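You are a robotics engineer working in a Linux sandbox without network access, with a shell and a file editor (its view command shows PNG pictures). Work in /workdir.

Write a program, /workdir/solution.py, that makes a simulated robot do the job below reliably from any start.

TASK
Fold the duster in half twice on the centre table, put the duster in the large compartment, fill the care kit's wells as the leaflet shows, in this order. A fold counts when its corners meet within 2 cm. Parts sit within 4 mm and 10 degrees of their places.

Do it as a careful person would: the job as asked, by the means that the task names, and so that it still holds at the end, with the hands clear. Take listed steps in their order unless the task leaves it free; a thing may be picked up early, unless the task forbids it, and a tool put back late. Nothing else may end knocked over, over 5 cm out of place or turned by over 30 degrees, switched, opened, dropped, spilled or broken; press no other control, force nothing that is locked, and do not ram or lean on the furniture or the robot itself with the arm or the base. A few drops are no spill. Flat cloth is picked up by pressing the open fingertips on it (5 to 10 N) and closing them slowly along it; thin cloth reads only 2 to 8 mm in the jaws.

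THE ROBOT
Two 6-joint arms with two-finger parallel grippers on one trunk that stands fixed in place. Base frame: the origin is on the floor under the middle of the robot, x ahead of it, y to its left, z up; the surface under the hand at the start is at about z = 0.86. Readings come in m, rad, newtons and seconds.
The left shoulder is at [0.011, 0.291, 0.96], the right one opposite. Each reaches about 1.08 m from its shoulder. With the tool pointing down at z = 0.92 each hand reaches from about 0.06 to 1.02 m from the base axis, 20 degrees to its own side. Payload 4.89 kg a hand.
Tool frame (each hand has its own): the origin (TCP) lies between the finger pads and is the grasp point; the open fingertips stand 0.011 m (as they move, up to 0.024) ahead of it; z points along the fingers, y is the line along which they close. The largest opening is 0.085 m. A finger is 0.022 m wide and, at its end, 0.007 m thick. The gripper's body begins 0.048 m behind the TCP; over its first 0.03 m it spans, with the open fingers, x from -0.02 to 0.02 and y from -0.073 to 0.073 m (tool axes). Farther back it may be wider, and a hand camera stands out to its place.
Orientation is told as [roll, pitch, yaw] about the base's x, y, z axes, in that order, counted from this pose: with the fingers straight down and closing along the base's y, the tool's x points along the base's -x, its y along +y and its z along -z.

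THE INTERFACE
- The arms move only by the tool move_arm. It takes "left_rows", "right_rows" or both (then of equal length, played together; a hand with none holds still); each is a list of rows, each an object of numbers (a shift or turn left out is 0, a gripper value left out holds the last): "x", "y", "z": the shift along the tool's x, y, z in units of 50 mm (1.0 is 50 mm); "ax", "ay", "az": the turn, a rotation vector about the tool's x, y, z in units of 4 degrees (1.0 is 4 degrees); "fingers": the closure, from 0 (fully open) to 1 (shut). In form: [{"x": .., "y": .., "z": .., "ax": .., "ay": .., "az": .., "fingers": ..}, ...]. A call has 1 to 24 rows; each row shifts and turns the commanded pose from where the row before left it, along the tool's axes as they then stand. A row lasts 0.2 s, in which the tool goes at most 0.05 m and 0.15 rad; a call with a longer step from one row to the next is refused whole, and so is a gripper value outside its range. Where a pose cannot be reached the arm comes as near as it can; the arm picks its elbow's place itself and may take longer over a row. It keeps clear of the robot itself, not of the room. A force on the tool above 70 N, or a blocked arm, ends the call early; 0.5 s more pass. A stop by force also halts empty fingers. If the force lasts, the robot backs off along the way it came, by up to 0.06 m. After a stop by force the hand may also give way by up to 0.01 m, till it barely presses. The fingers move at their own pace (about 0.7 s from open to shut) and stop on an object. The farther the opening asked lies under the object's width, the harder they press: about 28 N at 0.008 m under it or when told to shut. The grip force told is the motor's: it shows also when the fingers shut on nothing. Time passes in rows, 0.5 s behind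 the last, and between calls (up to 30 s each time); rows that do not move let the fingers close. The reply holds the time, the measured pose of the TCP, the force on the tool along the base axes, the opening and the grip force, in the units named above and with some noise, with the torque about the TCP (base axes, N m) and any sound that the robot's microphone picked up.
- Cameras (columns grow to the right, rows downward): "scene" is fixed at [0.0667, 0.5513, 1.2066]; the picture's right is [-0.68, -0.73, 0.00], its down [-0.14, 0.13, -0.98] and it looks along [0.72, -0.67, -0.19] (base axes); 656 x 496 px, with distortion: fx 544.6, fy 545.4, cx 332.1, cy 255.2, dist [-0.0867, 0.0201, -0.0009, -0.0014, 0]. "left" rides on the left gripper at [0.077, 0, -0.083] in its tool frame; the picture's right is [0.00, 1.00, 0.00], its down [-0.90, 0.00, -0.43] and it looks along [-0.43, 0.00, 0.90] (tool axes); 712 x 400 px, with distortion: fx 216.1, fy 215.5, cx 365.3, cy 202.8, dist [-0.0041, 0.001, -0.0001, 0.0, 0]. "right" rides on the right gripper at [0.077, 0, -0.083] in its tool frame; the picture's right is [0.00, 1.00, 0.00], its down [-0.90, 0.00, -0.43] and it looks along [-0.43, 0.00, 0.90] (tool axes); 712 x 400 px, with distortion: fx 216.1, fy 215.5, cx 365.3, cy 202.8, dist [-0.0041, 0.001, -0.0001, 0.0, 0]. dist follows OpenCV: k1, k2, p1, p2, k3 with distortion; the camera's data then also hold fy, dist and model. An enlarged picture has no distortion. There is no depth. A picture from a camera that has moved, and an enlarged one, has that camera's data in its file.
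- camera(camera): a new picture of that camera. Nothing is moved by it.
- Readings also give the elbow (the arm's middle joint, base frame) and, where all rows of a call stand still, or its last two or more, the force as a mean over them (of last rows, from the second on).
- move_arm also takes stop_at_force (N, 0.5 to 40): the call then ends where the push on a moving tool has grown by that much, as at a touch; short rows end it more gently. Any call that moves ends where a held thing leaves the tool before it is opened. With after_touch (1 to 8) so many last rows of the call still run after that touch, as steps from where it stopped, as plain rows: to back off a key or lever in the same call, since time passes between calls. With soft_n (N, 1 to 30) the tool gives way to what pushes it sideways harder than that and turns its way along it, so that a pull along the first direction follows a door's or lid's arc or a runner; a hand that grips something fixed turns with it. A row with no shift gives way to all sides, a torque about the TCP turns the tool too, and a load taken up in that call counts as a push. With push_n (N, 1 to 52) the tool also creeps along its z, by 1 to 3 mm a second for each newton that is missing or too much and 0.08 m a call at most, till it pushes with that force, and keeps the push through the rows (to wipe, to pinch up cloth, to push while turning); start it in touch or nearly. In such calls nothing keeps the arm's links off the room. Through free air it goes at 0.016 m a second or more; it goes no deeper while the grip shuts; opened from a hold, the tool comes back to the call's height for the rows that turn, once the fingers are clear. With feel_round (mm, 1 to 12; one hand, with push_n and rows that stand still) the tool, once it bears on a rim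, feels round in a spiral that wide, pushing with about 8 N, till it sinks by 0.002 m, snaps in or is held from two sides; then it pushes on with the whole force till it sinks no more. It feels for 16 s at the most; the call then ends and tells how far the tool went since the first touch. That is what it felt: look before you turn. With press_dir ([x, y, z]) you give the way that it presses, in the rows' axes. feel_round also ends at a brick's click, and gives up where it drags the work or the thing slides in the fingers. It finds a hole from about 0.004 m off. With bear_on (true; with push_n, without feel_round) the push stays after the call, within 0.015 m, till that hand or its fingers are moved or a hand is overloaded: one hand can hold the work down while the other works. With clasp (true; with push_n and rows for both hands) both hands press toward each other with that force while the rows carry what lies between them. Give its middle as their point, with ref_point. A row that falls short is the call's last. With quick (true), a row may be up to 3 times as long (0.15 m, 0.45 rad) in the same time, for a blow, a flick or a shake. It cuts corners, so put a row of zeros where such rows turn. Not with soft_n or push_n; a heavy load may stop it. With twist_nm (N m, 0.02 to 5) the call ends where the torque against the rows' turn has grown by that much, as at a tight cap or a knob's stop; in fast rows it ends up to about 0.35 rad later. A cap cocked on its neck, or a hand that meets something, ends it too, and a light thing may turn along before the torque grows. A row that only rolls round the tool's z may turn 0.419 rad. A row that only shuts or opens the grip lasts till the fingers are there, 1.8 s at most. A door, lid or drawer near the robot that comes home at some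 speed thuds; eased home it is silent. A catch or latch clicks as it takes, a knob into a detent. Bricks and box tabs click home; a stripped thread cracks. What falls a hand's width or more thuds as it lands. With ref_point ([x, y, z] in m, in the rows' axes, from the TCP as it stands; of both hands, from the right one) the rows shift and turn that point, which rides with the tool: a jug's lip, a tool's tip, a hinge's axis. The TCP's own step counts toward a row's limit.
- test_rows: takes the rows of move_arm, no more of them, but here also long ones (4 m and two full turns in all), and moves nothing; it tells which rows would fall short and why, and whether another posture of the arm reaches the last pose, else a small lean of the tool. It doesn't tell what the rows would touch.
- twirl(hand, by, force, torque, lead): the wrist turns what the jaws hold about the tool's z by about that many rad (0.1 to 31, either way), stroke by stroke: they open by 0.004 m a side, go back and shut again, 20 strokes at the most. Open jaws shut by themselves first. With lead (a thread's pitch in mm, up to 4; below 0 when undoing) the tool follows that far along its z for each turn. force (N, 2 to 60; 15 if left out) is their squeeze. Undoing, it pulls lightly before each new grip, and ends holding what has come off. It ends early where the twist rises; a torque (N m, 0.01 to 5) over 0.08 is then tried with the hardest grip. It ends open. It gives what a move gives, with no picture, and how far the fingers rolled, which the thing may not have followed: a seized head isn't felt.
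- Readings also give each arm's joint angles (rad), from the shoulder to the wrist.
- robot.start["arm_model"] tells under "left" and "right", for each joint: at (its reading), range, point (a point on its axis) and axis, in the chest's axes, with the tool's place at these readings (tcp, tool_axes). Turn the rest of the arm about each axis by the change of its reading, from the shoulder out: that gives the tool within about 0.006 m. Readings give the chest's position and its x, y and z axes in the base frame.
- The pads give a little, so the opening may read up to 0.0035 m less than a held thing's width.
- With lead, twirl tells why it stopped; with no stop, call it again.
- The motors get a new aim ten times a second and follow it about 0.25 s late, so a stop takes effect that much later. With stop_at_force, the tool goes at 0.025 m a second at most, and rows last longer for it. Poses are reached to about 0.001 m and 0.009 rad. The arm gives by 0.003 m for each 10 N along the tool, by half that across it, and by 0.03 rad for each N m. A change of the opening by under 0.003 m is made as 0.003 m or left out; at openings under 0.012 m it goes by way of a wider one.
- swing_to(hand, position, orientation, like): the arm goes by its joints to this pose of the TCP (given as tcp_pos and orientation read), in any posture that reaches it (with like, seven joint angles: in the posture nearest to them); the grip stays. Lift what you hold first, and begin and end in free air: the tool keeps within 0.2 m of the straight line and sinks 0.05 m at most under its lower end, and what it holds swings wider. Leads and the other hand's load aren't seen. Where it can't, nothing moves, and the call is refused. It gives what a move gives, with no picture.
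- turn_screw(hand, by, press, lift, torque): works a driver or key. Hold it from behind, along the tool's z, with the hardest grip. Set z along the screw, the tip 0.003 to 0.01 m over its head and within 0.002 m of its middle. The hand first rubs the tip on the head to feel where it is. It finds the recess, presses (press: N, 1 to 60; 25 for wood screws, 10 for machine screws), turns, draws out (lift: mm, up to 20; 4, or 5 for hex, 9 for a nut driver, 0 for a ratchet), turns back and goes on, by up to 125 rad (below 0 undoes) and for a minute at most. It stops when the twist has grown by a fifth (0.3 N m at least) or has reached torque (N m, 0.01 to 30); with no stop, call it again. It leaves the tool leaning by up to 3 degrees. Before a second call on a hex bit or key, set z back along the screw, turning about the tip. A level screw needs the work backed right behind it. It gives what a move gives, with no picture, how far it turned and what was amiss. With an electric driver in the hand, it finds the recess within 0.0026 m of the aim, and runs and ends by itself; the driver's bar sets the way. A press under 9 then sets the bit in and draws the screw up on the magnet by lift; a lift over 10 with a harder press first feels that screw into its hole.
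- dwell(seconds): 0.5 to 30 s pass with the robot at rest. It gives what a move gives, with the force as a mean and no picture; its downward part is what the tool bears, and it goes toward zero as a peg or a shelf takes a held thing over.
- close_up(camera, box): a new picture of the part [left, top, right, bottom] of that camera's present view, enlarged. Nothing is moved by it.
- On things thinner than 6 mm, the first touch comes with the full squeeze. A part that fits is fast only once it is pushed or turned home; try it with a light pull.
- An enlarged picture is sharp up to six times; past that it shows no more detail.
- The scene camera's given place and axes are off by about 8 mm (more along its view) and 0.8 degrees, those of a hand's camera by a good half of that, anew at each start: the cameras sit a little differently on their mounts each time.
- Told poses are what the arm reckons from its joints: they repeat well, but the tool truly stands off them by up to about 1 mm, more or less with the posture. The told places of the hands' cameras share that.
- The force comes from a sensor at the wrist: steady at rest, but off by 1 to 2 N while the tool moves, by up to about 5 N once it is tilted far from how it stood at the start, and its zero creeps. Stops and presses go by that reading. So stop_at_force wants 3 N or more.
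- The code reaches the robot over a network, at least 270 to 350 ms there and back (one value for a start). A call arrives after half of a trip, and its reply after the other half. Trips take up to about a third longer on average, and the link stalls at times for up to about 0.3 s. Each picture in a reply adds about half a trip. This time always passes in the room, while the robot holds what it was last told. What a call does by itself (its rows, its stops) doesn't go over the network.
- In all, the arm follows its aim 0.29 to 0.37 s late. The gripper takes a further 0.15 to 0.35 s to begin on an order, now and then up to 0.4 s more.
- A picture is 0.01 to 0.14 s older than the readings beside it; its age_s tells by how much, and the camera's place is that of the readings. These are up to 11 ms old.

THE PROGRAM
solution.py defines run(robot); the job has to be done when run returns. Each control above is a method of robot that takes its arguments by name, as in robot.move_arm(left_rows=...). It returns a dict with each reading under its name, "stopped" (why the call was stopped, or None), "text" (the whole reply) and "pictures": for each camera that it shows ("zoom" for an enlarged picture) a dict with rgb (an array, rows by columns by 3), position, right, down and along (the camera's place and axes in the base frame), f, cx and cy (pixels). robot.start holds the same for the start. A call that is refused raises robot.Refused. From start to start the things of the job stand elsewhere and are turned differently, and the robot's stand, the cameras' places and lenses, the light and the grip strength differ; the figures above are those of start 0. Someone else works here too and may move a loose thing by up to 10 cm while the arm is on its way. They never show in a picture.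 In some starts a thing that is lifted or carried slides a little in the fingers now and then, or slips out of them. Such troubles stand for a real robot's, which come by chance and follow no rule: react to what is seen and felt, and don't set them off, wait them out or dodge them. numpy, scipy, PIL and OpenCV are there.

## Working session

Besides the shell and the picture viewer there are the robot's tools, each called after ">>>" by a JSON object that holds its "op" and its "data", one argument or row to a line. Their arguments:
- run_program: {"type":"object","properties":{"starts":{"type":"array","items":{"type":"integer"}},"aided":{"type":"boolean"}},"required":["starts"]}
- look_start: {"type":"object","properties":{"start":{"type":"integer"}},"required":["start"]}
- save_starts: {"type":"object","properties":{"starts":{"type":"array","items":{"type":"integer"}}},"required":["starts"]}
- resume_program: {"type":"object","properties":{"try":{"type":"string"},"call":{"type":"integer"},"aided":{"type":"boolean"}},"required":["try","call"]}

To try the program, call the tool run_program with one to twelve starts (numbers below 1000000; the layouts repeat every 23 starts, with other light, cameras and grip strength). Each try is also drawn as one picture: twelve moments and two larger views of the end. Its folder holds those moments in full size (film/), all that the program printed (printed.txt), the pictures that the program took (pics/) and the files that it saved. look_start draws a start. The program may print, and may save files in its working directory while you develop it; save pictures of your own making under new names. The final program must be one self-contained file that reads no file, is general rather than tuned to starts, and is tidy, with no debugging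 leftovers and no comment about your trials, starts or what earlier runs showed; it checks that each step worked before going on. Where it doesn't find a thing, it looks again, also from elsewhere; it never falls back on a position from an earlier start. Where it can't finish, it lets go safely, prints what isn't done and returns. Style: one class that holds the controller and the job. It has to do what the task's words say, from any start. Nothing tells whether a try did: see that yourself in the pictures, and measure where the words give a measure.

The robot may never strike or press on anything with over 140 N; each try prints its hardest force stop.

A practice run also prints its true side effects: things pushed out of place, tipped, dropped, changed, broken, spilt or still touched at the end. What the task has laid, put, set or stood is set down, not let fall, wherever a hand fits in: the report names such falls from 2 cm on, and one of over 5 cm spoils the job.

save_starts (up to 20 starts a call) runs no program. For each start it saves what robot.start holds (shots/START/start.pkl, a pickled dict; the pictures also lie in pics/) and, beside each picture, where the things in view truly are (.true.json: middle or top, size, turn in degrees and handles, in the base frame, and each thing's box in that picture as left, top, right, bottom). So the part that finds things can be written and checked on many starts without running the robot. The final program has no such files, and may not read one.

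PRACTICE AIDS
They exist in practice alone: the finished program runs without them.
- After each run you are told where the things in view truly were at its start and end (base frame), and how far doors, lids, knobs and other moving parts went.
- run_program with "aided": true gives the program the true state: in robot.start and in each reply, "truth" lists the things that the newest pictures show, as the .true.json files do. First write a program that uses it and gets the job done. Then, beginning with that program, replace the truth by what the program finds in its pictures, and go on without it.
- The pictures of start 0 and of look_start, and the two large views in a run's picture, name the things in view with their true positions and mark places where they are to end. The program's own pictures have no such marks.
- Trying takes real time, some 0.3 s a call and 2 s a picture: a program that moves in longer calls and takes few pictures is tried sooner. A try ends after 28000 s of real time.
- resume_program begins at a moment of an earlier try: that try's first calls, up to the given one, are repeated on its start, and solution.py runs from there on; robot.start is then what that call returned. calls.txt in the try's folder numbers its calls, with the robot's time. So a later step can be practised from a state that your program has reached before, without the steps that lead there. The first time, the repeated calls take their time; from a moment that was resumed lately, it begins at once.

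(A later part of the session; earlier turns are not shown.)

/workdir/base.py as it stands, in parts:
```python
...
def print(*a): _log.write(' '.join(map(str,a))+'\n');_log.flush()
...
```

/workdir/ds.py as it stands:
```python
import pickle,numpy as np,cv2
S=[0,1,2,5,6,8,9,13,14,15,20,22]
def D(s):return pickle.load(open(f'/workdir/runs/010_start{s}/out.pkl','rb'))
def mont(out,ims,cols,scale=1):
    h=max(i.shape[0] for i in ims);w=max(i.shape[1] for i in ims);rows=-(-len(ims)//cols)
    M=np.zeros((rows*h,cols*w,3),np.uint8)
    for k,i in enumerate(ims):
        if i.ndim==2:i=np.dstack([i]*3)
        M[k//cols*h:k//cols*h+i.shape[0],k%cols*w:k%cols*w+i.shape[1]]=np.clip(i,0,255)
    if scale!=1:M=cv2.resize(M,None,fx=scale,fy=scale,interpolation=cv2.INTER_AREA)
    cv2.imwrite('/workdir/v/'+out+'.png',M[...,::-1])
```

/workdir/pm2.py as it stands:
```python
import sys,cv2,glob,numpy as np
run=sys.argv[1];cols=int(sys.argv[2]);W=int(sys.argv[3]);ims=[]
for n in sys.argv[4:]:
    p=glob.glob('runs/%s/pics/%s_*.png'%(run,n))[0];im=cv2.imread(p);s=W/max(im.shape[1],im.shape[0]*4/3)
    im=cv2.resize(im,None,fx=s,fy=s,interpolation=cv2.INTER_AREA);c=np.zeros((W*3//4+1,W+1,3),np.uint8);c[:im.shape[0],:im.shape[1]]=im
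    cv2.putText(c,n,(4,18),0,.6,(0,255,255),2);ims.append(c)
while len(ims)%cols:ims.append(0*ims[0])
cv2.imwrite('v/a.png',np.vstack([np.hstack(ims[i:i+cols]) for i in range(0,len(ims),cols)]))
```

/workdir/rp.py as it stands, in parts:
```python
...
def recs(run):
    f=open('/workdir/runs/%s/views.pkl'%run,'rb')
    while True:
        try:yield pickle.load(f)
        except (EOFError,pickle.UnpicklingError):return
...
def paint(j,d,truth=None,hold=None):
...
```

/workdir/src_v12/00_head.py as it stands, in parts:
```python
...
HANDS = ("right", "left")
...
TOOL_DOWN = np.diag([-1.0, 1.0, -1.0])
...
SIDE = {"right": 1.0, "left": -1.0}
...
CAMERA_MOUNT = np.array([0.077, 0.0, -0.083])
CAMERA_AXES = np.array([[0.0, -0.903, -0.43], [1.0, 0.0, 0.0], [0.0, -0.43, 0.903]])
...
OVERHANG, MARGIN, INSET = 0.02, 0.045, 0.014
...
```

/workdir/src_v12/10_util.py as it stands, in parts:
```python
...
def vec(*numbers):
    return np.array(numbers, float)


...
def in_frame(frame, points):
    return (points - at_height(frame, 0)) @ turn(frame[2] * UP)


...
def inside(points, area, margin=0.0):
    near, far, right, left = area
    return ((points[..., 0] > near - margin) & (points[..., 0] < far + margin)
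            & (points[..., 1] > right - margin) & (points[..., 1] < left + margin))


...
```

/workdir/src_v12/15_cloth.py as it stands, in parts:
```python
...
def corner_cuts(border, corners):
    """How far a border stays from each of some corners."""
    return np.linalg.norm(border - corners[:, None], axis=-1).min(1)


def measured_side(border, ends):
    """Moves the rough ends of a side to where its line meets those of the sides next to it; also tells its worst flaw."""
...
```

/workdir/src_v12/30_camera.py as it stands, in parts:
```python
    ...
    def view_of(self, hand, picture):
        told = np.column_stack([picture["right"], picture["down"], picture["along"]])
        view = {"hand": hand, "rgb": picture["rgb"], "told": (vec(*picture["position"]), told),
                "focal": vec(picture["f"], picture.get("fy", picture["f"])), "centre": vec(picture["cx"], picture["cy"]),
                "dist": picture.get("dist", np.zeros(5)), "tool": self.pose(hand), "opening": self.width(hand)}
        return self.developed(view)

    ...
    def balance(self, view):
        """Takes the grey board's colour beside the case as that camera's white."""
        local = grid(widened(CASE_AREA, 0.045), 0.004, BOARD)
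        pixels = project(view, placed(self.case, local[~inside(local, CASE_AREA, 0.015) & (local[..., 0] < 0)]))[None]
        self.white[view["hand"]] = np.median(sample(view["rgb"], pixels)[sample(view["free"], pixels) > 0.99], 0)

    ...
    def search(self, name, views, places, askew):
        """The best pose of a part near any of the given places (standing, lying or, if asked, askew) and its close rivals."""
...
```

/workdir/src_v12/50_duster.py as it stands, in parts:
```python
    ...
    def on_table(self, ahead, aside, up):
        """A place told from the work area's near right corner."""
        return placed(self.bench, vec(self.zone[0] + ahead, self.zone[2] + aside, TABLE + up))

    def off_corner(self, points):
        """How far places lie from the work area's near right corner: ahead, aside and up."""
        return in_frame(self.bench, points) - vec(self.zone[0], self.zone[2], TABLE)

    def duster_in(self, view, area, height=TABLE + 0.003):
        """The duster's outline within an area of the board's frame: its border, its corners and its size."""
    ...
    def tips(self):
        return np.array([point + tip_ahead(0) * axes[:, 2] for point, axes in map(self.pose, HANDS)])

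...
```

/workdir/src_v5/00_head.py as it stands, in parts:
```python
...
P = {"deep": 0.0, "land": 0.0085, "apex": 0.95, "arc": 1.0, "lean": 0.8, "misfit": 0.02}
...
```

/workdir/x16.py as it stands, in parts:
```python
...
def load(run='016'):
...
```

```bash
cd /workdir; sed -n 330,495p src/50_duster.py; sed -n 526,624p src/50_duster.py; grep -n "def measured_side" -A40 src/15_cloth.py
```

```text
        self.travel({hand: self.within_reach(hand, point + 0.06 * UP, axes) for hand, (point, axes) in poses.items()},
                    PINCH_OPENING)
        if self.move([{hand: (point - back * axes[:, 2], axes) for hand, (point, axes) in poses.items()}
                      for back in (0.025, 0.008)], 0.02):
            raise Trouble("the fingers did not get down to the duster")
        self.stay(poses, 5, push_n=7)
        if self.stay(poses, 7, np.linspace(PINCH_OPENING, 0, 8)[1:], push_n=7):
            self.stay(poses, 3, 0.0)
        self.shift(poses, 0.02 * UP, step=0.007, opening=0.0)
        self.note("pinched")

    def release(self, hands):
        self.stay(hands, 4, np.linspace(0.012, 0.03, 4))
        self.move([{hand: self.within_reach(hand, self.aim[hand][0] + 0.07 * UP, self.aim[hand][1]) for hand in hands}], 0.02)

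    @staticmethod
    def jaws(poses, opening, by=0.0):
        """Poses for an opening that leave the lower fingertip where it is in the given shut poses, or so far from there."""
        shorter = tip_ahead(0) - tip_ahead(opening)
        return {hand: (point + by + shorter * axes[:, 2] + np.sign(axes[2, 1]) * opening / 2 * axes[:, 1], axes)
                for hand, (point, axes) in poses.items()}

    def clamping_places(self, ends):
        return np.array([self.on_table(-0.004, y, 0.002) for y in self.off_corner(ends)[:, 1] + vec(INSET, -INSET)])

    def clamp(self, ends, courses):
        """Takes the side that juts over the table's edge by its faces: a finger rises under each end and the other shuts on it.

        Returns the plan for going on, or None if a hand has missed or has bunched the cloth.
        """
        plan = self.best_course(self.clamping_places(ends), courses, "clamp")
        if plan is None:
            raise Trouble("the hands cannot take the duster at the table's edge")
        log("CLAMP", plan["cost"], plan["facing"], vec(*[np.arccos(-plan["poses"][h][1][2, 2]) for h in HANDS]))
        back, down = -0.03 * heading(self.bench[2]), -0.026 * UP
        self.travel(self.jaws(plan["poses"], CLAMP_OPENING, back - down), CLAMP_OPENING)
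        if self.move([self.jaws(plan["poses"], CLAMP_OPENING, by) for by in (back + down, down, 0.0)], 0.008):
            raise Trouble("the fingers did not get under the duster")
        self.note("under")
        openings = np.append(np.linspace(CLAMP_OPENING, 0, 8)[1:], [0.0, 0.0])
        rows = [self.jaws(plan["poses"], opening) for opening in openings]
        self.play({hand: tuple(map(np.array, zip(*[row[hand] for row in rows]))) for hand in HANDS}, openings)
        self.note("clamped")
        if len(self.holding()) == 2 and max(map(self.width, HANDS)) < 0.0055 + 0.0015 * self.folds:
            return plan
        self.unclamp(HANDS, 0.035)
        return None

    def unclamp(self, hands, opening=0.014):
        """Lifts the upper fingers off the cloth and draws the lower ones out from under it."""
        poses = {hand: self.aim[hand] for hand in hands}
        self.move([self.jaws(poses, share * opening) for share in (0.5, 1, 1, 1)], opening=opening)
        drawn = {hand: (point - 0.035 * axes[:, 2], axes) for hand, (point, axes) in self.aim.items() if hand in hands}
        self.move([drawn], 0.006)
        self.move([{hand: self.within_reach(hand, point + 0.04 * UP, axes) for hand, (point, axes) in drawn.items()}], 0.02)

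    def let_down(self):
        """Draws the hands back. If they still hold the duster, one of them lays it in the work area first."""
        self.aim = {hand: self.pose(hand) for hand in HANDS}
        keeper = self.holding()[-1:]
        for hand in HANDS:
            if hand not in keeper:
                self.unclamp([hand])
                self.rest(hand)
        for hand in keeper:
            axes = tool_axes(-UP, self.aim[hand][1][:, 1])
            rise = self.within_reach(hand, at_height(self.aim[hand][0], TABLE + 0.36), axes)
            self.move([{hand: self.within_reach(hand, at_height(rise[0], max(self.aim[hand][0][2], TABLE + 0.1)), axes)}], 0.03)
            self.travel({hand: self.within_reach(hand, self.on_table(0.08, 0.17, 0.36), axes)}, step=0.03)
            self.move([{hand: self.within_reach(hand, self.on_table(0.28, 0.17, 0.05), axes)}], 0.025)
            self.release([hand])

    def fetch(self, duster):
        """Pinches the duster with one hand, wherever it lies, and lays it in the work area."""
        self.rest(*HANDS)
        places = duster["inner"][self.off_corner(duster["inner"])[:, 0] > 0.025]
        for place in self.dice.permutation(places)[:20]:
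            tip = at_height(place, self.support(place) + 0.006)
            for hand, angle in itertools.product(HANDS[::-1], np.arange(4) * np.pi / 2):
                option = self.leant_options(hand, tip, turn(angle * UP) @ TOOL_DOWN, "pinch")
                best = np.argmin(option["cost"])
                if option["cost"][best] < 0.3 and self.distance(tip + 0.02 * UP) > 0.025:
                    log("FETCH", hand, self.off_corner(tip))
                    self.pinch({hand: (option["points"][best], option["axes"][best])})
                    return self.let_down()
        raise Trouble("the duster lies out of the hands' reach")

    def tauten(self):
        """Draws the left hand away from the right till the cloth between them is straight; returns their distance."""
        tips, span = self.tips(), self.span()
        if span < 0.34 and self.shift(["left"], (0.345 - span) * unit(tips[1] - tips[0]), step=0.004, stop_at_force=3):
            return self.span() - 0.012
        return self.span()

    def spread(self, duster):
        """Lifts the duster by the best hold that the hands can take and that has not failed, and drags it out over the table.

        Every so often its hems are passed over, as they may be creases that would stay in.
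        """
        holds, options = self.tip_holds(duster) + (self.edge_holds(duster) if self.spreads % 7 else []), []
        self.spreads += 1
        for hold in sorted(holds, key=lambda hold: -hold["worth"]):
            if options and hold["worth"] < max(option[0] for option in options):
                break
            tried = any(np.linalg.norm(hold["points"] - point, axis=1).min() < 0.015 for point in self.failed)
            if not tried and self.off_corner(hold["points"]).min(0)[:2].min() > 0.015:
                plan = self.best_course(hold["points"], [(0.0, self.over_the_edge(hold["length"]))], "pinch")
                options += [(hold["worth"] / (1 + 0.4 * plan["cost"]), hold, plan)] if plan else []
        if not options:
            self.failed = []
            return self.fetch(duster)
        _, hold, plan = max(options, key=lambda option: option[0])
        log("SPREAD", "tips" if hold["slack"] else "edge", False, hold["worth"], plan["cost"], plan["facing"], self.cloth_err(hold["points"]), self.off_corner(hold["points"])[:, :2] * 1000)
        self.failed += list(hold["points"])
        self.pinch(plan["poses"])
        self.lift(plan, 0.2)
        self.lead(plan, plan["way"](self.span())[:1], 0.03)
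        self.lead(plan, plan["way"](self.tauten() if hold["slack"] else self.span())[1:], 0.018)
        self.release(HANDS)
        self.failed = []

    def slide(self, duster, ends, ahead):
        """Presses the left hand's open fingertips on the flat duster, and turns and shifts a side to lie so far from the edge."""
        along = unit(ends[1] - ends[0])
        inward = np.cross(along, UP)
        angle = -np.arctan2(*in_frame(vec(0, 0, self.bench[2]), inward)[1::-1])
        spot, line = (ends.mean(0) + DUSTER / 2 * inward, inward) if self.folds == 1 else (ends.mean(0) + 0.07 * inward, along)
        shares = np.linspace(0, 1, int(abs(angle) / 0.06) + 2)
        border, start = self.off_corner(duster["border"]), self.off_corner(spot)
        reach = np.array([((border - start) @ turn(share * angle * UP).T).min(0) for share in shares])
        goal = vec(ahead, MARGIN, 0) - turn(angle * UP) @ (self.off_corner(ends[0]) - start)
        near = max(border[:, 0].min(), 0.005) if abs(angle) > 0.3 else border[:, 0].min()
        aside = np.interp(shares, [0, 1], [border[:, 1].min(), goal[1] + reach[-1, 1]])
        corners = np.column_stack([0 * shares + near, aside, 0 * shares])
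        points = np.array([self.on_table(x, y, 0.009 + tip_ahead(FULL_OPENING)) for x, y, _ in (start, *(corners - reach), goal)])
        turns = turn(np.outer(np.concatenate([[0], shares, [1]]), angle * UP))
        axes = min((turns @ tool_axes(-UP, way * line) for way in (1, -1)),
                   key=lambda axes: np.abs(np.unwrap(self.skeleton("left", points, axes)["roll"])).max())
        clear = self.clearance("left", points + 0.01 * UP, axes, FULL_OPENING) >= 0.005
        if not (clear & self.reachable("left", points, axes)).all():
            raise Trouble("the hand cannot slide the duster from there")
        log("SLIDE", self.folds, angle, (goal - start)[:2] * 1000)
        self.travel({"left": (points[0] + 0.035 * UP, axes[0])}, FULL_OPENING)
        self.move([{"left": (points[0], axes[0])}], 0.02)
        self.stay(["left"], 5, push_n=6)
        points[:, 2] = self.aim["left"][0][2]
        self.move([{"left": pose} for pose in zip(points[1:], axes[1:])], 0.01, push_n=6)
        self.shift(["left"], 0.04 * UP, step=0.02)

    def bring_over_edge(self, duster, ends):
        """Slides the duster till a side juts over the table's edge; returns that side's ends, or None if they are not there yet.

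        What juts out may droop or curl, so its look is only half trusted, and the slide has to start from a side on the table.
        """
        if self.off_corner(ends)[:, 0].min() < -0.006:
            return self.slide(duster, ends, 0.025)
        self.slide(duster, ends, -OVERHANG - SLIDE_LAG)
        wanted = np.array([self.on_table(-OVERHANG, MARGIN + aside, 0.003) for aside in (0, np.linalg.norm(ends[1] - ends[0]))])
        seen, flaw = measured_side(self.see_duster()["border"], wanted)
        self.note("SLID")
        ahead, aside, _ = self.off_corner(seen).T
        log("juts", flaw * 1000, ahead * 1000, aside * 1000)
        if flaw > DOG_EAR or np.abs(seen - wanted).max() > 0.018 or ahead.mean() > -0.005:
            return None
        return np.array([self.on_table(x, y, 0.003) for x, y in zip((ahead - OVERHANG) / 2 + 0.001, aside)])

        stations = plan["way"](span)
        self.lift(plan, 0.17)
        self.lead(plan, stations[:1], 0.03)
        self.lead(plan, stations[1:-1], 0.018)
        self.note("out")
        upper = DUSTER / 2 - flaps.mean()
        self.lead(plan, [(stations[-2][0] - back * upper * heading(self.bench[2]) + (up * upper - 0.028) * UP, 0.0)
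                         for back, up in ((0.4, 0.62), (0.95, 0.95))], 0.018)
        trailing, flaw = self.trailing_side(0.02)
        short = np.linalg.norm(ends[1] - ends[0]) - np.linalg.norm(trailing[1] - trailing[0])
        ahead = self.off_corner(trailing)[:, 0]
        self.note("apex")
        log("trailing", flaw * 1000, short * 1000, ahead * 1000, self.side_err(trailing))
        doubled = max(map(self.width, HANDS)) > ONE_LAYER + self.lenience() / 3
        astray = abs(short) > 0.016 or np.abs(ahead - 0.018).max() > 0.023 or ahead.mean() > 0.028
        log("verdict", doubled, astray, flaw > FINE_FLAW + self.lenience())
        if doubled or astray or flaw > FINE_FLAW + self.lenience():
            self.lead(plan, stations[-2:], 0.018)
            self.release(HANDS)
            return False
        along = unit(trailing[1] - trailing[0])
        inward = np.cross(along, UP)
        landing = at_height(trailing.mean(0), TABLE) + np.outer([-0.5, 0.5], span * along) + np.outer(flaps, inward)
        arc = [(0.57, 0.8, 0.3), (0.38, 0.63, 0.5), (0.16, 0.34, 0.7), (0.0, 0.06, 0.8)]
        self.lead(plan, [(landing + upper * (back * inward + up * UP), lean) for back, up, lean in arc], 0.012)
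        self.note("down")
        self.unclamp(HANDS)
        self.note("free")
        log("FOLDED")
        return True

    def stow(self, ends):
        """Clamps the folded duster's open side and lays the duster in the compartment; tells whether the hands had it."""
        self.rest("left")
        self.look_for_case()
        plan = self.clamp(ends, list(self.stowing_courses()))
        if plan is None:
            return False
        span = self.span() - 0.001
        self.lift(plan, 0.1)
        for first in (0, 1, 1):
            stations = plan["way"](span)
            log("STOW", unit(at_height(stations[-1][0][0] - stations[1][0][0], 0)), stations[-1][1])
            self.lead(plan, stations[first:2], 0.025)
            self.note("hang")
            if not self.case_was_moved():
                self.lead(plan, stations[2:4], 0.012)
                if not self.case_was_moved():
                    break
        self.lead(plan, stations[4:], 0.005, stop_at_force=12)
        self.note("down")
        log("leans", vec(*[np.arccos(-self.aim[h][1][2, 2]) for h in HANDS]))
        self.unclamp(HANDS)
        self.note("STOWED")
        return True

    def clear_work_area(self):
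        """Stands the parts that are on the duster's side of the board, or in the case, somewhere else."""
        for name in list(PARTS) * 5:
            if name in self.parts and name not in self.seated:
                middle = self.middle(name)
                if in_frame(self.bench, middle)[1] > self.board[3] - 0.065 or inside(in_frame(self.case, middle), CASE_AREA):
                    self.move_part(name, False)

    def fold_and_stow(self):
        """Spreads the duster out, folds it twice and stows it, each step after a new look. What goes wrong is begun anew."""
        tries = troubles = 0
        while self.rounds < ROUNDS:
            self.rounds += 1
            try:
                duster = self.see_duster()
                self.note("SEEN %d %.2f" % (self.folds, duster["area"] / DUSTER ** 2))
                ends = self.side_to_hold(duster) if duster["whole"] and tries < 4 else None
                tries += 1
                if ends is None:
                    self.folds = tries = 0
                    (self.spread if duster["whole"] else self.fetch)(duster)
                    continue
                eared = [] if self.folds else itertools.compress(HANDS, corner_cuts(duster["border"], ends) > FINE_FLAW)
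                ends = self.bring_over_edge(duster, ends)
                if ends is None or not all(self.smooth(ends, hand) for hand in eared):
                    continue
                if self.folds < 2 and self.fold(ends):
                    self.folds += 1
                    self.spreads = tries = 0
                elif self.folds == 2 and self.stow(ends):
                    self.stowings += 1
                    self.stowed = self.lies_stowed()
                    if self.stowed or self.stowings == 3:
                        self.lining = LINING
                        return
                    self.folds = 0
            except Trouble as trouble:
                log("TROUBLE", trouble)
                self.let_down()
                troubles += 1
                if troubles > 5:
                    raise
        raise Trouble("the duster would not lie right")
89:def measured_side(border, ends):
90-    """Moves the rough ends of a side to where its line meets those of the sides next to it; also tells its worst flaw."""
91-    ends = np.array(ends)
92-    for _ in range(4):
93-        along = unit(ends[1] - ends[0])
94-        inward, flaws = np.cross(along, UP), []
95-        for end, way in zip(ends, (along, -along)):
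96-            s, t = (border - end) @ way, (border - end) @ inward
97-            hem, side = t[(s > 0.018) & (s < 0.05) & (np.abs(t) < 0.04)], s[(t > 0.018) & (t < 0.055) & (np.abs(s) < 0.04)]
98-            if min(len(hem), len(side)) < 8:
99-                return ends, np.inf
100-            end += np.median(hem) * inward + np.median(side) * way
101-            flaws += [2 * hem.std(), 2 * side.std()]
102-    return ends, max(*flaws, *corner_cuts(border, ends))
```

```bash
cd /workdir; ls runs/048_start132/pics | grep png | sort -n | awk -F_ '$1>=246 && $1<=370' | tr '\n' ' '; python3 - <<'E'
import glob,json
for p in sorted(glob.glob('/workdir/runs/048_start132/pics/*_zoom.json')):
    n=int(p.split('/')[-1].split('_')[0]);j=json.load(open(p))
    if 255<n<900 and j['position'][2]<1.2:print(n,end=' ')
E
```

```text
246_zoom.png 255_zoom.png 265_zoom.png 266_zoom.png 272_zoom.png 281_zoom.png 291_zoom.png 292_zoom.png 298_zoom.png 307_zoom.png 317_zoom.png 318_zoom.png 324_zoom.png 333_zoom.png 342_zoom.png 343_zoom.png 350_zoom.png 365_zoom.png 265 266 291 292 317 318 342 343 440 441 465 466 490 491 515 516 555 556 580 581 605 606 630 631 669 670 719 720 775 776 855 856 882 883 
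```

```bash
cd /workdir; python3 pm2.py 048_start132 4 320 265 266 291 292 440 441 555 556 669 670 855 856 864 873 890 898
```

```text
(no output)
```

View /workdir/v/a.png

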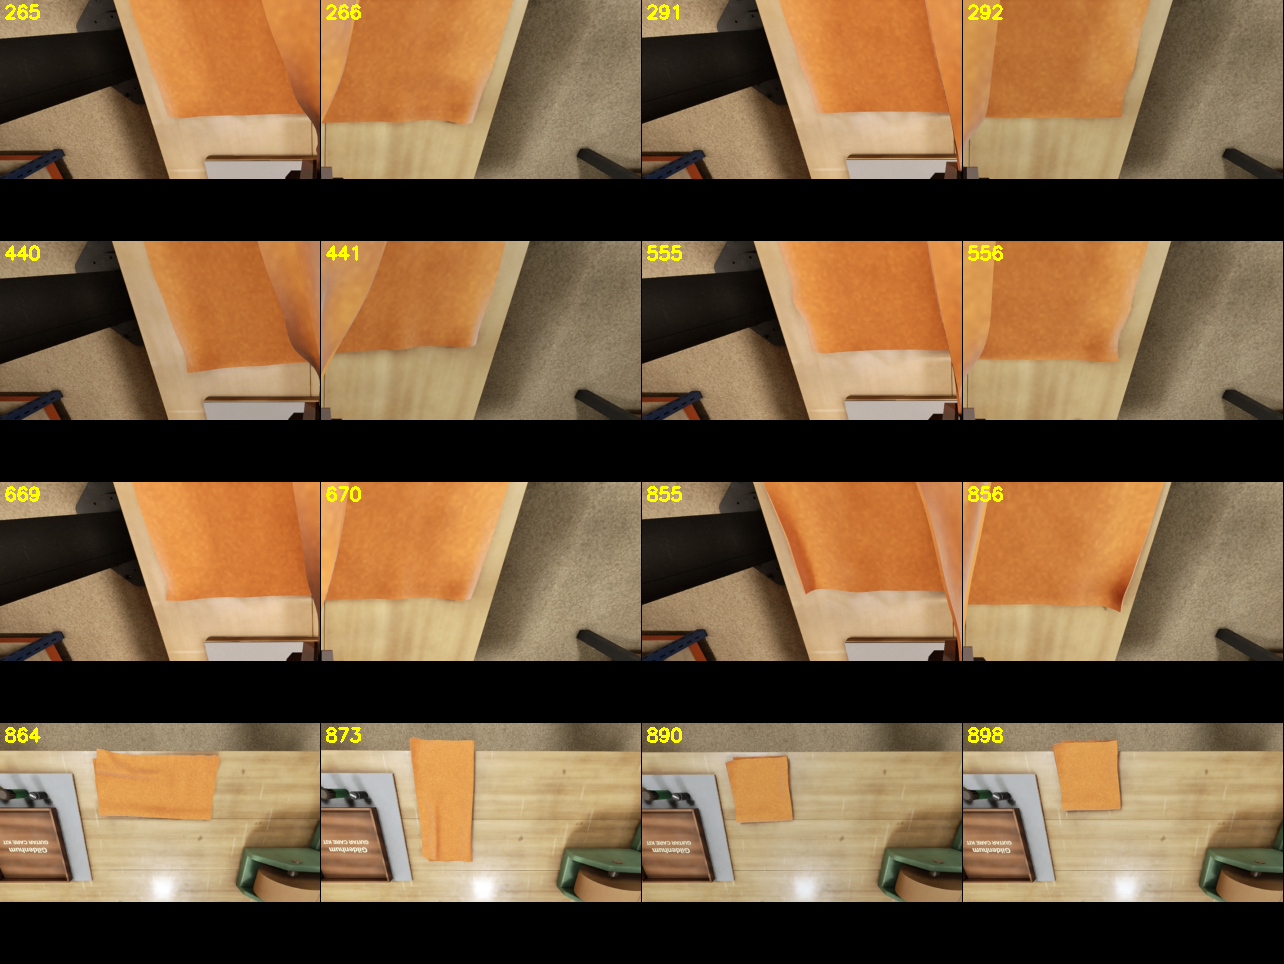

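```bash
cd /workdir; sed -n 1,15p src/30_camera.py; grep -n "def balance" -A14 src/30_camera.py; sed -n 1,45p src/15_cloth.py; grep -n "def corner_cuts" -A8 src/15_cloth.py; grep -n "self.balance" src/*.py; ls runs/048_start132/pics | grep png | sort -n | head -22 | tr '\n' ' '; cat runs/048_start132/pics/265_zoom.json
```

```text
    # ---- cameras ----

    def view_of(self, hand, picture):
        told = np.column_stack([picture["right"], picture["down"], picture["along"]])
        view = {"hand": hand, "rgb": picture["rgb"], "told": (vec(*picture["position"]), told),
                "focal": vec(picture["f"], picture.get("fy", picture["f"])), "centre": vec(picture["cx"], picture["cy"]),
                "dist": picture.get("dist", np.zeros(5)), "tool": self.pose(hand), "opening": self.width(hand)}
        return self.developed(view)

    @staticmethod
    def mounted(view, mount):
        """A view whose told camera pose is corrected by a shift and a turn in the camera's own axes."""
        position, axes = view["told"]
        return {**view, "position": position + axes @ mount[:3], "axes": axes @ turn(mount[3:])}

164:    def balance(self, view):
165-        """Takes the grey board's colour beside the case as that camera's white."""
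166-        local = grid(widened(CASE_AREA, 0.045), 0.004, BOARD)
167-        pixels = project(view, placed(self.case, local[~inside(local, CASE_AREA, 0.015) & (local[..., 0] < 0)]))[None]
168-        self.white[view["hand"]] = np.median(sample(view["rgb"], pixels)[sample(view["free"], pixels) > 0.99], 0)
169-
170-    def find_board(self, view):
171-        step = 0.002
172-        self.bench = self.case
173-        cells = grid(widened(CASE_AREA, 0.2), step, BOARD)
174-        grey = np.clip(2 - sample(view["hsv"][..., 1], project(view, placed(self.bench, cells))) / 0.07, -1, 1)
175-        grey[inside(cells, CASE_AREA, 0.02)] = 0
176-        cover = ndimage.uniform_filter(grey, np.round(BOARD_SIZE / step).astype(int), mode="constant", cval=-1)
177-        x, y, _ = cells.reshape(-1, 3)[np.argmax(cover + 2 * inside(cells, (0, 0, 0, 0), 0.06))] - step / 2
178-        self.board = widened((x, x, y, y), *BOARD_SIZE / 2)


def redness_of(colours, raw):
    """How red each pixel is; where the picture's red is clipped, it is told from how far the green exceeds the blue."""
    red, green, blue = cv2.split(colours)
    clipped = np.clip((cv2.GaussianBlur(np.float32(raw[..., 0]), (0, 0), 1) - 246) / 6, 0, 1)
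    red = red + clipped * np.maximum(0.98 * green * (green / np.maximum(blue, 0.05)) ** 0.55 - red, 0)
    return red - 1.23 * green + 0.23 * blue


def cloth_mask(redness, shown):
    """The largest patch that is redder than the wood, cut out along its sharpest border; None if there is none."""
    smooth = cv2.blur(redness, (9, 9))[shown]
    wood = np.median(np.append(smooth[smooth < 0.17], 0.06))
    level = (redness - wood) / (np.median(np.append(smooth[smooth > wood + 0.11], wood + 0.2)) - wood)
    labels, count = ndimage.label(ndimage.binary_opening((level > 0.55) & shown, iterations=5))
    if count == 0:
        return None
    core = labels == 1 + np.argmax(np.bincount(labels.ravel())[1:])
    table = ndimage.binary_erosion(level < 0.2, iterations=2) | ~shown | (ndimage.distance_transform_edt(~core) > 45)
    image = np.dstack([np.clip(60 + 130 * level, 0, 255).astype(np.uint8)] * 3)
    flooded = cv2.watershed(image, np.where(core, 2, table).astype(np.int32))
    return ndimage.binary_opening(ndimage.binary_fill_holes(flooded == 2), iterations=2)


def border_of(mask):
    """Points round a mask (row, column, 0), anticlockwise and one cell apart."""
    contour = max(cv2.findContours(mask.astype(np.uint8), cv2.RETR_EXTERNAL, cv2.CHAIN_APPROX_NONE)[0], key=len)
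    points = ndimage.gaussian_filter1d(contour[:, 0, ::-1].astype(float), 1.5, axis=0, mode="wrap")
    points = np.vstack([points, points[0]])
    along = np.concatenate([[0], np.cumsum(np.linalg.norm(np.diff(points, axis=0), axis=1))])
    steps = np.arange(0, along[-1], 1.0)
    points = np.stack([np.interp(steps, along, points[:, 0]), np.interp(steps, along, points[:, 1]), 0 * steps], 1)
    return points + np.cross(unit(np.roll(points, -2, 0) - np.roll(points, 2, 0)), UP)


def stretch_of(border, first, last):
    """The border's points from one index to another, either way round."""
    way = 1 if last > first else -1
    return border[np.arange(first, last + way, way) % len(border)]


def line_through(points):
    """The middle and the direction of a row of points, and how far they stray from that line."""
    middle = points.mean(0)
84:def corner_cuts(border, corners):
85-    """How far a border stays from each of some corners."""
86-    return np.linalg.norm(border - corners[:, None], axis=-1).min(1)
87-
88-
89-def measured_side(border, ends):
90-    """Moves the rough ends of a side to where its line meets those of the sides next to it; also tells its worst flaw."""
91-    ends = np.array(ends)
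92-    for _ in range(4):
src/30_camera.py:203:        self.balance(self.developed(wide))
src/50_duster.py:29:        self.balance(self.developed(self.picture("left")))
000_left.png 000_right.png 000_scene.png 005_zoom.png 009_zoom.png 012_zoom.png 016_zoom.png 020_zoom.png 024_zoom.png 029_zoom.png 033_zoom.png 037_zoom.png 041_zoom.png 042_left.png 046_zoom.png 051_zoom.png 055_zoom.png 058_zoom.png 061_right.png 062_zoom.png 072_right.png 074_right.png {"position": [0.713, 0.1401, 1.0886], "right": [1.0, -0.0032, -0.0027], "down": [-0.0017, -0.9037, 0.4282], "along": [-0.0038, -0.4282, -0.9037], "f": 554.6, "cx": 712.0, "cy": 291.2, "age_s": 0.027}
```

```bash
cd /workdir; cat > t45.py <<'E'
from rp import *
import json
r=None
for q in recs('047_start2018'):
    if q['job'].get('zone') is not None:r=q;break
j,_=load(r);j.parts={};j.grip=None;j.mount={h:np.zeros(6) for h in HANDS}
RUN='048_start132'
def view(n,hand,opening=0.0):
    p=glob.glob('runs/%s/pics/%03d_*.json'%(RUN,n))[0];d=json.load(open(p));d['rgb']=cv2.imread(p[:-4]+'png')[...,::-1]
    told=np.column_stack([d['right'],d['down'],d['along']]);ax=told@CAMERA_AXES.T
    j.state[hand+'_tcp_pos']=vec(*d['position'])-ax@CAMERA_MOUNT;j.state[hand+'_orientation']=Rotation.from_matrix(ax@TOOL_DOWN.T).as_euler('xyz');j.state[hand+'_grip_width']=opening
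    if 'dist' in d:d['dist']=np.array(d['dist'])
    return j.view_of(hand,d)
j.balance(view(42,'left',.085));j.balance(view(5,'right',.085));print(j.white,j.zone,j.bench)
ims=[]
for n in (265,291,317,342,440,465,490,515,555,580,605,630,669,719,775,855):
    V=[view(n,'right'),view(n+1,'left')]
    aside=j.off_corner(j.tips())[:,1]+vec(-INSET,INSET);ends=np.array([j.on_table(.02,y,.003) for y in aside]);B=[];P=[]
    for hand,end,v in zip(HANDS,ends,V):
        x,y,_=in_frame(j.bench,end);area=x-0.07,x+0.095,y-0.085+0.01*SIDE[hand],y+0.085+0.01*SIDE[hand]
        p=j.duster_in(v,area);B.append(p['border'][inside(in_frame(j.bench,p['border']),area,-0.004)]);P.append(paint(j,p))
    e,f=measured_side(np.vstack(B),ends)
    print(n,'flaw %.1f'%(f*1000),'cuts',(corner_cuts(np.vstack(B),e)*1000).round(1),'len %.0f span %.0f'%(np.linalg.norm(e[1]-e[0])*1000,np.ptp(aside)*1000),'ahead',(j.off_corner(e)[:,0]*1000).round())
    ims+=P
mont('a',ims,8,1)
E
python3 t45.py; python3 - <<'E'
L=[l.split() for l in open('/workdir/runs/048_start132/calls.txt')]
print(' '.join('%s%s'%(l[3][0],l[1]) for l in L[205:262]))
E
```

```text
{'right': array([148.5, 137. , 129. ]), 'left': array([149. , 144.5, 143. ])} (np.float64(-0.21599999999999964), np.float64(0.20400000000000024), np.float64(0.22200000000000034), np.float64(0.6880000000000007)) [ 0.77810617 -0.21939815  0.0088076 ]
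265 flaw 3.4 cuts [3.4 2.2] len 290 span 286 ahead [ 1. 14.]
291 flaw 3.6 cuts [3.6 2.9] len 291 span 294 ahead [ 9. 14.]
317 flaw 5.5 cuts [1.1 5.5] len 291 span 295 ahead [ 4. 14.]
342 flaw 3.9 cuts [3.9 2.4] len 291 span 293 ahead [ 5. 12.]
440 flaw 6.4 cuts [0.8 6.4] len 292 span 291 ahead [20. 15.]
465 flaw 4.7 cuts [2.7 1.4] len 292 span 292 ahead [ 5. 17.]
490 flaw 6.1 cuts [0.6 6.1] len 291 span 296 ahead [ 4. 14.]
515 flaw 4.8 cuts [3.2 1.1] len 292 span 295 ahead [ 9. 14.]
555 flaw 4.5 cuts [3.6 0.6] len 293 span 297 ahead [ 7. 17.]
580 flaw 6.2 cuts [0.6 6.2] len 291 span 295 ahead [ 4. 19.]
605 flaw 4.3 cuts [3.2 1.7] len 292 span 295 ahead [ 7. 15.]
630 flaw 4.3 cuts [0.7 4.3] len 291 span 294 ahead [ 2. 16.]
669 flaw 4.2 cuts [1.1 4.2] len 291 span 293 ahead [ 4. 16.]
719 flaw 3.3 cuts [2.5 0.9] len 290 span 288 ahead [11. 13.]
775 flaw 3.9 cuts [3.9 0.2] len 289 span 294 ahead [ 6. 15.]
855 flaw 2.6 cuts [2.2 1.9] len 291 span 293 ahead [-1.  6.]
m471.6 m473.0 m475.0 m477.9 m479.2 m482.3 d483.6 c483.9 m489.3 m493.4 m496.2 m499.7 m501.9 m507.8 m512.1 m515.1 c515.5 c516.0 m519.4 m521.6 m523.4 m527.8 d529.2 c529.6 m532.5 m534.0 m536.0 m538.6 m539.9 m542.8 d544.1 c544.4 m549.6 m553.5 m557.0 m560.5 m562.7 m568.7 m572.9 m576.4 c576.8 c577.3 m580.8 m583.0 m584.8 m590.1 d591.5 c591.8 m594.8 m596.2 m598.1 m600.9 m602.3 m605.2 d606.5 c606.9 m612.2
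```

View /workdir/v/a.png

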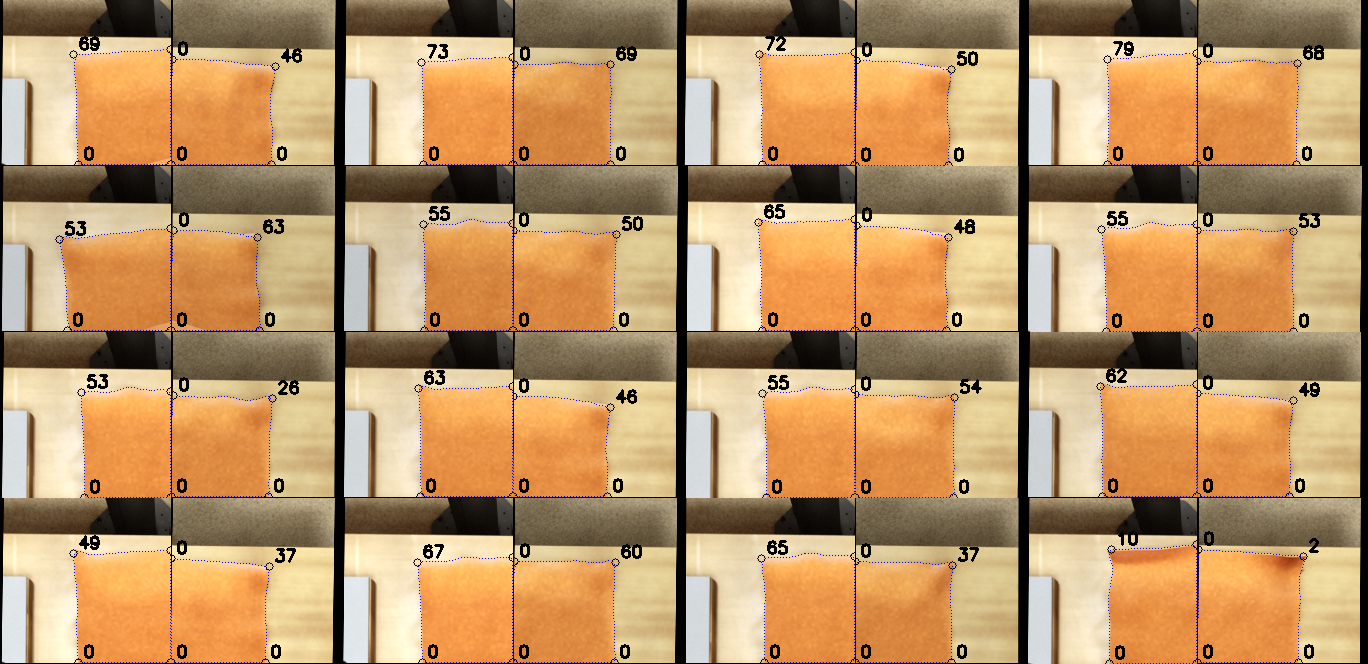

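```bash
cd /workdir; cat e19.py; python3 - <<'E'
import glob,re,collections
for f in sorted(glob.glob('runs/0[234]*/log.txt')):
    o=[];L=open(f).read().split('\n');folds=0
    for i,l in enumerate(L):
        w=l.split()
        if len(w)>2 and w[1]=='SEEN':folds=int(w[2])
        if len(w)>2 and w[1]=='apex' and folds==0:
            m=re.search(r'w \[([\d.]+), ([\d.]+)\] (\d+)/(\d+)',l)
            if m:o.append('%.1f/%.1f'%(float(m[1]),float(m[2])));F=m[3]
    if o and f[5:8]>='030':print(f[5:-8].replace('_start',':'),F,' '.join(o[:6]),end=' | ')
E
```

```text
@guarded
def run(robot):
    s=CareKitJob(robot);LIMIT[0]=1100;s.fill_wells=lambda:None
    _c=s.call;s._seen={}
    def call(control,**k):
        r=_c(control,**k)
        for t in r.get('truth') or []:s._seen[t['name']]=t
        return r
    s.call=call
    s.work();log('FINISHED',len(s.seated));s.note('END')
033:1003 42 1.5/1.5 | 033:1007 7 2.5/2.2 | 033:1012 43 1.6/1.6 | 033:1015 42 1.6/1.6 | 033:1019 4 2.0/2.0 | 033:1024 29 1.5/2.0 | 033:1025 41 1.5/1.5 | 033:1036 2 1.7/2.0 2.0/2.0 2.0/2.0 | 033:1041 37 1.7/2.0 | 033:1056 32 2.4/2.8 1.5/2.0 | 033:72 9 2.5/2.0 | 036:107 8 2.0/2.0 | 036:110 10 2.7/1.7 2.0/1.7 | 036:111 38 1.6/1.6 | 036:2001 35 1.6/2.0 | 036:2002 40 1.6/1.6 | 036:2003 34 1.5/1.5 | 036:2004 6 2.3/1.6 2.9/2.3 2.1/1.6 | 036:2005 22 2.2/2.2 2.2/1.4 | 036:2006 22 2.0/2.0 | 036:2007 31 2.1/1.7 | 036:2008 11 2.0/1.5 | 036:2009 9 2.0/1.7 | 040:119 7 2.1/2.1 | 041:119 23 2.4/2.1 2.1/2.4 1.8/2.1 2.1/2.4 2.1/2.4 | 042:119 23 1.8/2.1 | 043:119 23 2.1/2.1 | 044:2010 43 1.5/1.5 | 044:2011 23 1.9/1.9 | 044:2012 4 2.0/2.0 | 044:2013 29 2.1/1.7 1.7/2.1 | 044:2014 35 1.7/1.7 | 044:2015 5 2.1/1.8 | 044:2016 7 1.9/1.6 | 044:2017 23 2.7/1.5 2.0/2.0 | 044:2018 38 1.5/1.5 | 044:2019 28 2.0/2.0 | 044:2020 25 1.5/2.0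 | 044:2021 24 1.9/1.9 | 
```

```bash
cd /workdir; python3 - <<'E'
import glob,re,collections
for f in sorted(glob.glob('runs/0[34]*/log.txt')):
    o=[];L=open(f).read().split('\n');folds=0
    for i,l in enumerate(L):
        w=l.split()
        if len(w)>2 and w[1]=='SEEN':folds=int(w[2])
        if len(w)>2 and w[1]=='apex' and folds==1:
            m=re.search(r'w \[([\d.]+), ([\d.]+)\] (\d+)/(\d+)',l)
            if m:o.append('%.1f/%.1f'%(float(m[1]),float(m[2])));F=m[3]
    if o:print(f[5:-8].replace('_start',':'),F,' '.join(o[:6]),end=' | ')
E
echo; for r in 036_start2004 036_start110 044_start2017 033_start1056; do echo $r; grep -E "clamped|apex|verdict|trailing| side 0" runs/$r/log.txt | cut -c1-170 | head -9; done
```

```text
033:1003 41 2.4/2.4 | 033:1007 42 2.5/2.5 | 033:1012 43 2.4/2.4 | 033:1015 41 2.4/2.4 | 033:1019 27 2.3/2.7 | 033:1024 29 2.5/2.5 | 033:1025 17 2.9/2.9 | 033:1036 25 2.6/2.3 | 033:1041 37 2.4/2.4 | 033:1056 9 2.8/2.4 | 033:72 28 2.8/2.5 | 036:107 10 2.9/2.3 | 036:110 38 2.4/2.4 | 036:111 37 2.3/2.3 | 036:2001 34 2.3/2.3 | 036:2002 39 2.4/2.4 | 036:2003 33 2.4/2.4 | 036:2004 6 2.9/2.3 | 036:2005 22 2.9/2.5 | 036:2006 22 2.7/2.7 | 036:2007 32 2.3/2.3 | 036:2008 41 2.4/2.4 | 036:2009 39 2.3/2.3 | 040:119 23 2.4/2.4 | 042:119 5 2.4/2.4 3.2/2.8 | 044:2010 12 2.8/2.8 | 044:2011 24 2.9/2.4 | 044:2012 25 2.5/2.5 | 044:2013 29 2.3/2.3 | 044:2014 36 2.5/2.5 | 044:2015 9 2.8/2.4 | 044:2016 36 2.4/2.4 | 044:2017 23 2.7/2.7 | 044:2018 38 2.2/2.2 | 044:2019 27 2.4/2.4 | 044:2020 25 2.4/2.4 | 044:2021 24 2.3/2.7 | 
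036_start2004
 212 side 0 2.9 -1.6 true-seen [[[1,3,1]],[[3,1,5]]]
 239 clamped 0.89 (-13,49,11) (-16,340,11) (229,342,2) (219,46,4) | tips (-4,58,5) (-5,325,2) w [2.9, 1.6] 7/26
 257 apex 0.6 (162,49,129) (163,340,132) (0,334,0) (17,37,1) | tips (162,58,118) (162,325,117) w [2.3, 1.6] 6/26
 257 trailing 3.3 -3.2 [16.3, -2.2] true-seen [[[0,1,1]],[[2,2,0]]]
 257 verdict True False False
 271 side 0 3.2 -5.5 true-seen [[[2,3,1]],[[2,3,1]]]
 297 clamped 0.96 (266,41,8) (272,337,1) (-21,343,13) (-2,57,1) | tips (-5,60,3) (-3,329,2) w [2.9, 9.9] 4/25
 308 side 0 3.4 1.9 true-seen [[[7,2,-34]],[[0,1,-56]]]
 322 side 0 5.1 -1.7 true-seen [[[5,2,-14]],[[0,-4,-45]]]
036_start110
 264 side 0 4.7 3.9 true-seen [[[4,-6,1]],[[6,2,1]]]
 292 clamped 0.82 (-9,47,4) (238,69,23) (242,334,1) (-10,335,8) | tips (-3,62,2) (-5,321,4) w [3.1, 1.7] 10/39
 312 apex 0.58 (162,44,125) (33,20,1) (3,311,1) (163,331,127) | tips (163,59,120) (163,317,120) w [2.7, 1.7] 9/38
 312 trailing 7.0 -17.4 [31.1, -2.1] true-seen [[[2,5,1]],[[5,-6,1]]]
 312 verdict True True False
 326 side 0 7.8 -5.3 true-seen [[[4,2,1]],[[2,-4,2]]]
 354 clamped 0.96 (261,42,17) (-22,56,15) (-20,333,20) (269,338,5) | tips (-4,59,4) (-4,329,6) w [2.7, 1.7] 13/38
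 374 apex 0.58 (15,44,1) (161,55,140) (163,330,142) (17,341,1) | tips (162,58,120) (162,327,119) w [2.0, 1.7] 10/38
 374 trailing 3.8 -2.4 [15.0, 14.8] true-seen [[[0,1,1]],[[3,-2,1]]]
044_start2017
 296 side 0 3.2 -0.979 true-seen [[[4,-2,1]],[[2,-1,7]]]
 325 clamped 0.95 (-6,51,5) (-15,337,10) (277,325,1) (263,46,3) | tips (-3,60,2) (-4,324,2) w [2.7, 1.5] 5/24
 344 apex 0.57 (163,49,125) (163,334,132) (4,321,10) (26,29,6) | tips (163,60,122) (163,322,118) w [2.7, 1.5] 4/23
 344 trailing 2.5 -2.1 [22.8, 2.0] true-seen [[[3,-1,6]],[[2,-1,10]]]
 344 verdict True False False
 358 side 0 1.7 -2.7 true-seen [[[2,3,6]],[[1,1,8]]]
 386 clamped 0.99 (265,47,16) (272,340,1) (-20,339,16) (-17,51,15) | tips (-3,61,4) (-5,327,4) w [2.0, 2.4] 23/5
 406 apex 0.58 (23,31,1) (14,328,1) (162,334,138) (161,48,139) | tips (163,61,121) (162,322,119) w [2.0, 2.0] 23/5
 406 trailing 4.6 -3.0 [17.6, 13.5] true-seen [[[5,-2,1]],[[0,-2,1]]]
033_start1056
 309 side 0 4.5 12.3 true-seen [[[3,2,1]],[[4,-12,1]]]
 361 side 0 2.5 9.5 true-seen [[[2,0,1]],[[5,-3,14]]]
 389 clamped 0.91 (264,326,20) (259,50,15) (0,49,0) (-18,313,14) | tips (-4,58,4) (-4,313,3) w [2.4, 3.2] 7/8
 408 apex 0.53 (18,314,1) (22,47,1) (163,50,117) (164,313,137) | tips (164,59,121) (164,313,121) w [2.4, 2.8] 8/7
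 408 trailing 3.4 2.4 [21.9, 14.1] true-seen [[[1,2,1]],[[4,-12,1]]]
 625 side 0 4.8 1.484 true-seen [[[4,4,8]],[[3,-4,1]]]
 653 clamped 0.94 (271,338,1) (-16,333,15) (-23,53,18) (269,50,1) | tips (-4,58,5) (-3,324,4) w [2.0, 2.0] 31/31
 672 apex 0.57 (13,341,7) (164,334,134) (163,54,139) (16,48,8) | tips (163,59,117) (164,325,117) w [1.5, 2.0] 32/31
 672 trailing 2.4 -1.8 [12.6, 7.8] true-seen [[[4,2,8]],[[5,0,7]]]
```

```bash
cd /workdir; ls runs/048_start125/pics | grep png | sort -n | tail -48 | tr '\n' ' '; tail -100 runs/048_start125/calls.txt | awk '{printf "%s%s ",substr($4,1,2),$2}'; python3 pm2.py 048_start125 4 320 $(ls runs/048_start125/pics | grep zoom.png | sort -n | tail -16 | cut -d_ -f1)
```

```text
796_right.png 798_right.png 800_right.png 802_right.png 805_zoom.png 815_zoom.png 817_right.png 818_zoom.png 824_right.png 826_right.png 828_right.png 830_right.png 832_right.png 835_zoom.png 843_zoom.png 845_right.png 846_zoom.png 854_right.png 856_right.png 858_right.png 860_right.png 862_right.png 864_right.png 867_zoom.png 877_zoom.png 879_right.png 880_zoom.png 888_right.png 890_right.png 892_right.png 895_right.png 901_zoom.png 904_zoom.png 907_zoom.png 910_zoom.png 913_zoom.png 916_zoom.png 918_right.png 919_zoom.png 927_right.png 929_right.png 931_right.png 933_right.png 936_zoom.png 946_zoom.png 949_zoom.png 952_zoom.png 955_zoom.png ca1911.2 mo1913.1 ca1913.4 mo1915.4 ca1915.7 mo1917.7 ca1918.0 mo1920.0 ca1920.3 mo1921.6 mo1922.8 cl1923.1 mo1924.5 mo1926.0 mo1927.2 mo1928.3 mo1929.5 mo1932.1 mo1934.6 mo1936.6 mo1938.9 cl1939.3 mo1943.4 ca1943.8 cl1944.3 mo1946.3 mo1948.8 mo1950.0 mo1951.2 mo1952.3 mo1954.5 dw1955.8 ca1957.1 mo1958.6 ca1959.0 mo1960.9 ca1961.3 mo1963.2 ca1963.6 mo1965.6 mo1967.3 mo1969.1 mo1972.7 dw1974.1 cl1974.5 mo1978.2 dw1979.5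 cl1979.9 mo1982.2 dw1983.7 cl1984.0 mo1988.0 dw1989.4 cl1989.8 mo1992.8 dw1994.2 cl1994.6 mo1996.8 dw1998.2 cl1998.6 mo2004.7 ca2005.0 cl2005.6 mo2008.4 mo2010.5 mo2011.7 mo2012.8 mo2014.0 mo2016.6 dw2018.0 ca2018.8 mo2020.5 ca2020.8 mo2022.8 ca2023.2 mo2025.1 ca2025.4 mo2026.7 mo2027.9 cl2028.2 mo2029.6 mo2031.3 mo2032.5 mo2033.6 mo2034.8 mo2037.3 mo2039.5 mo2041.3 mo2043.4 cl2043.8 mo2046.5 dw2047.9 cl2048.2 mo2051.1 dw2052.5 cl2052.9 mo2056.0 dw2057.4 cl2057.8 mo2061.7 
```

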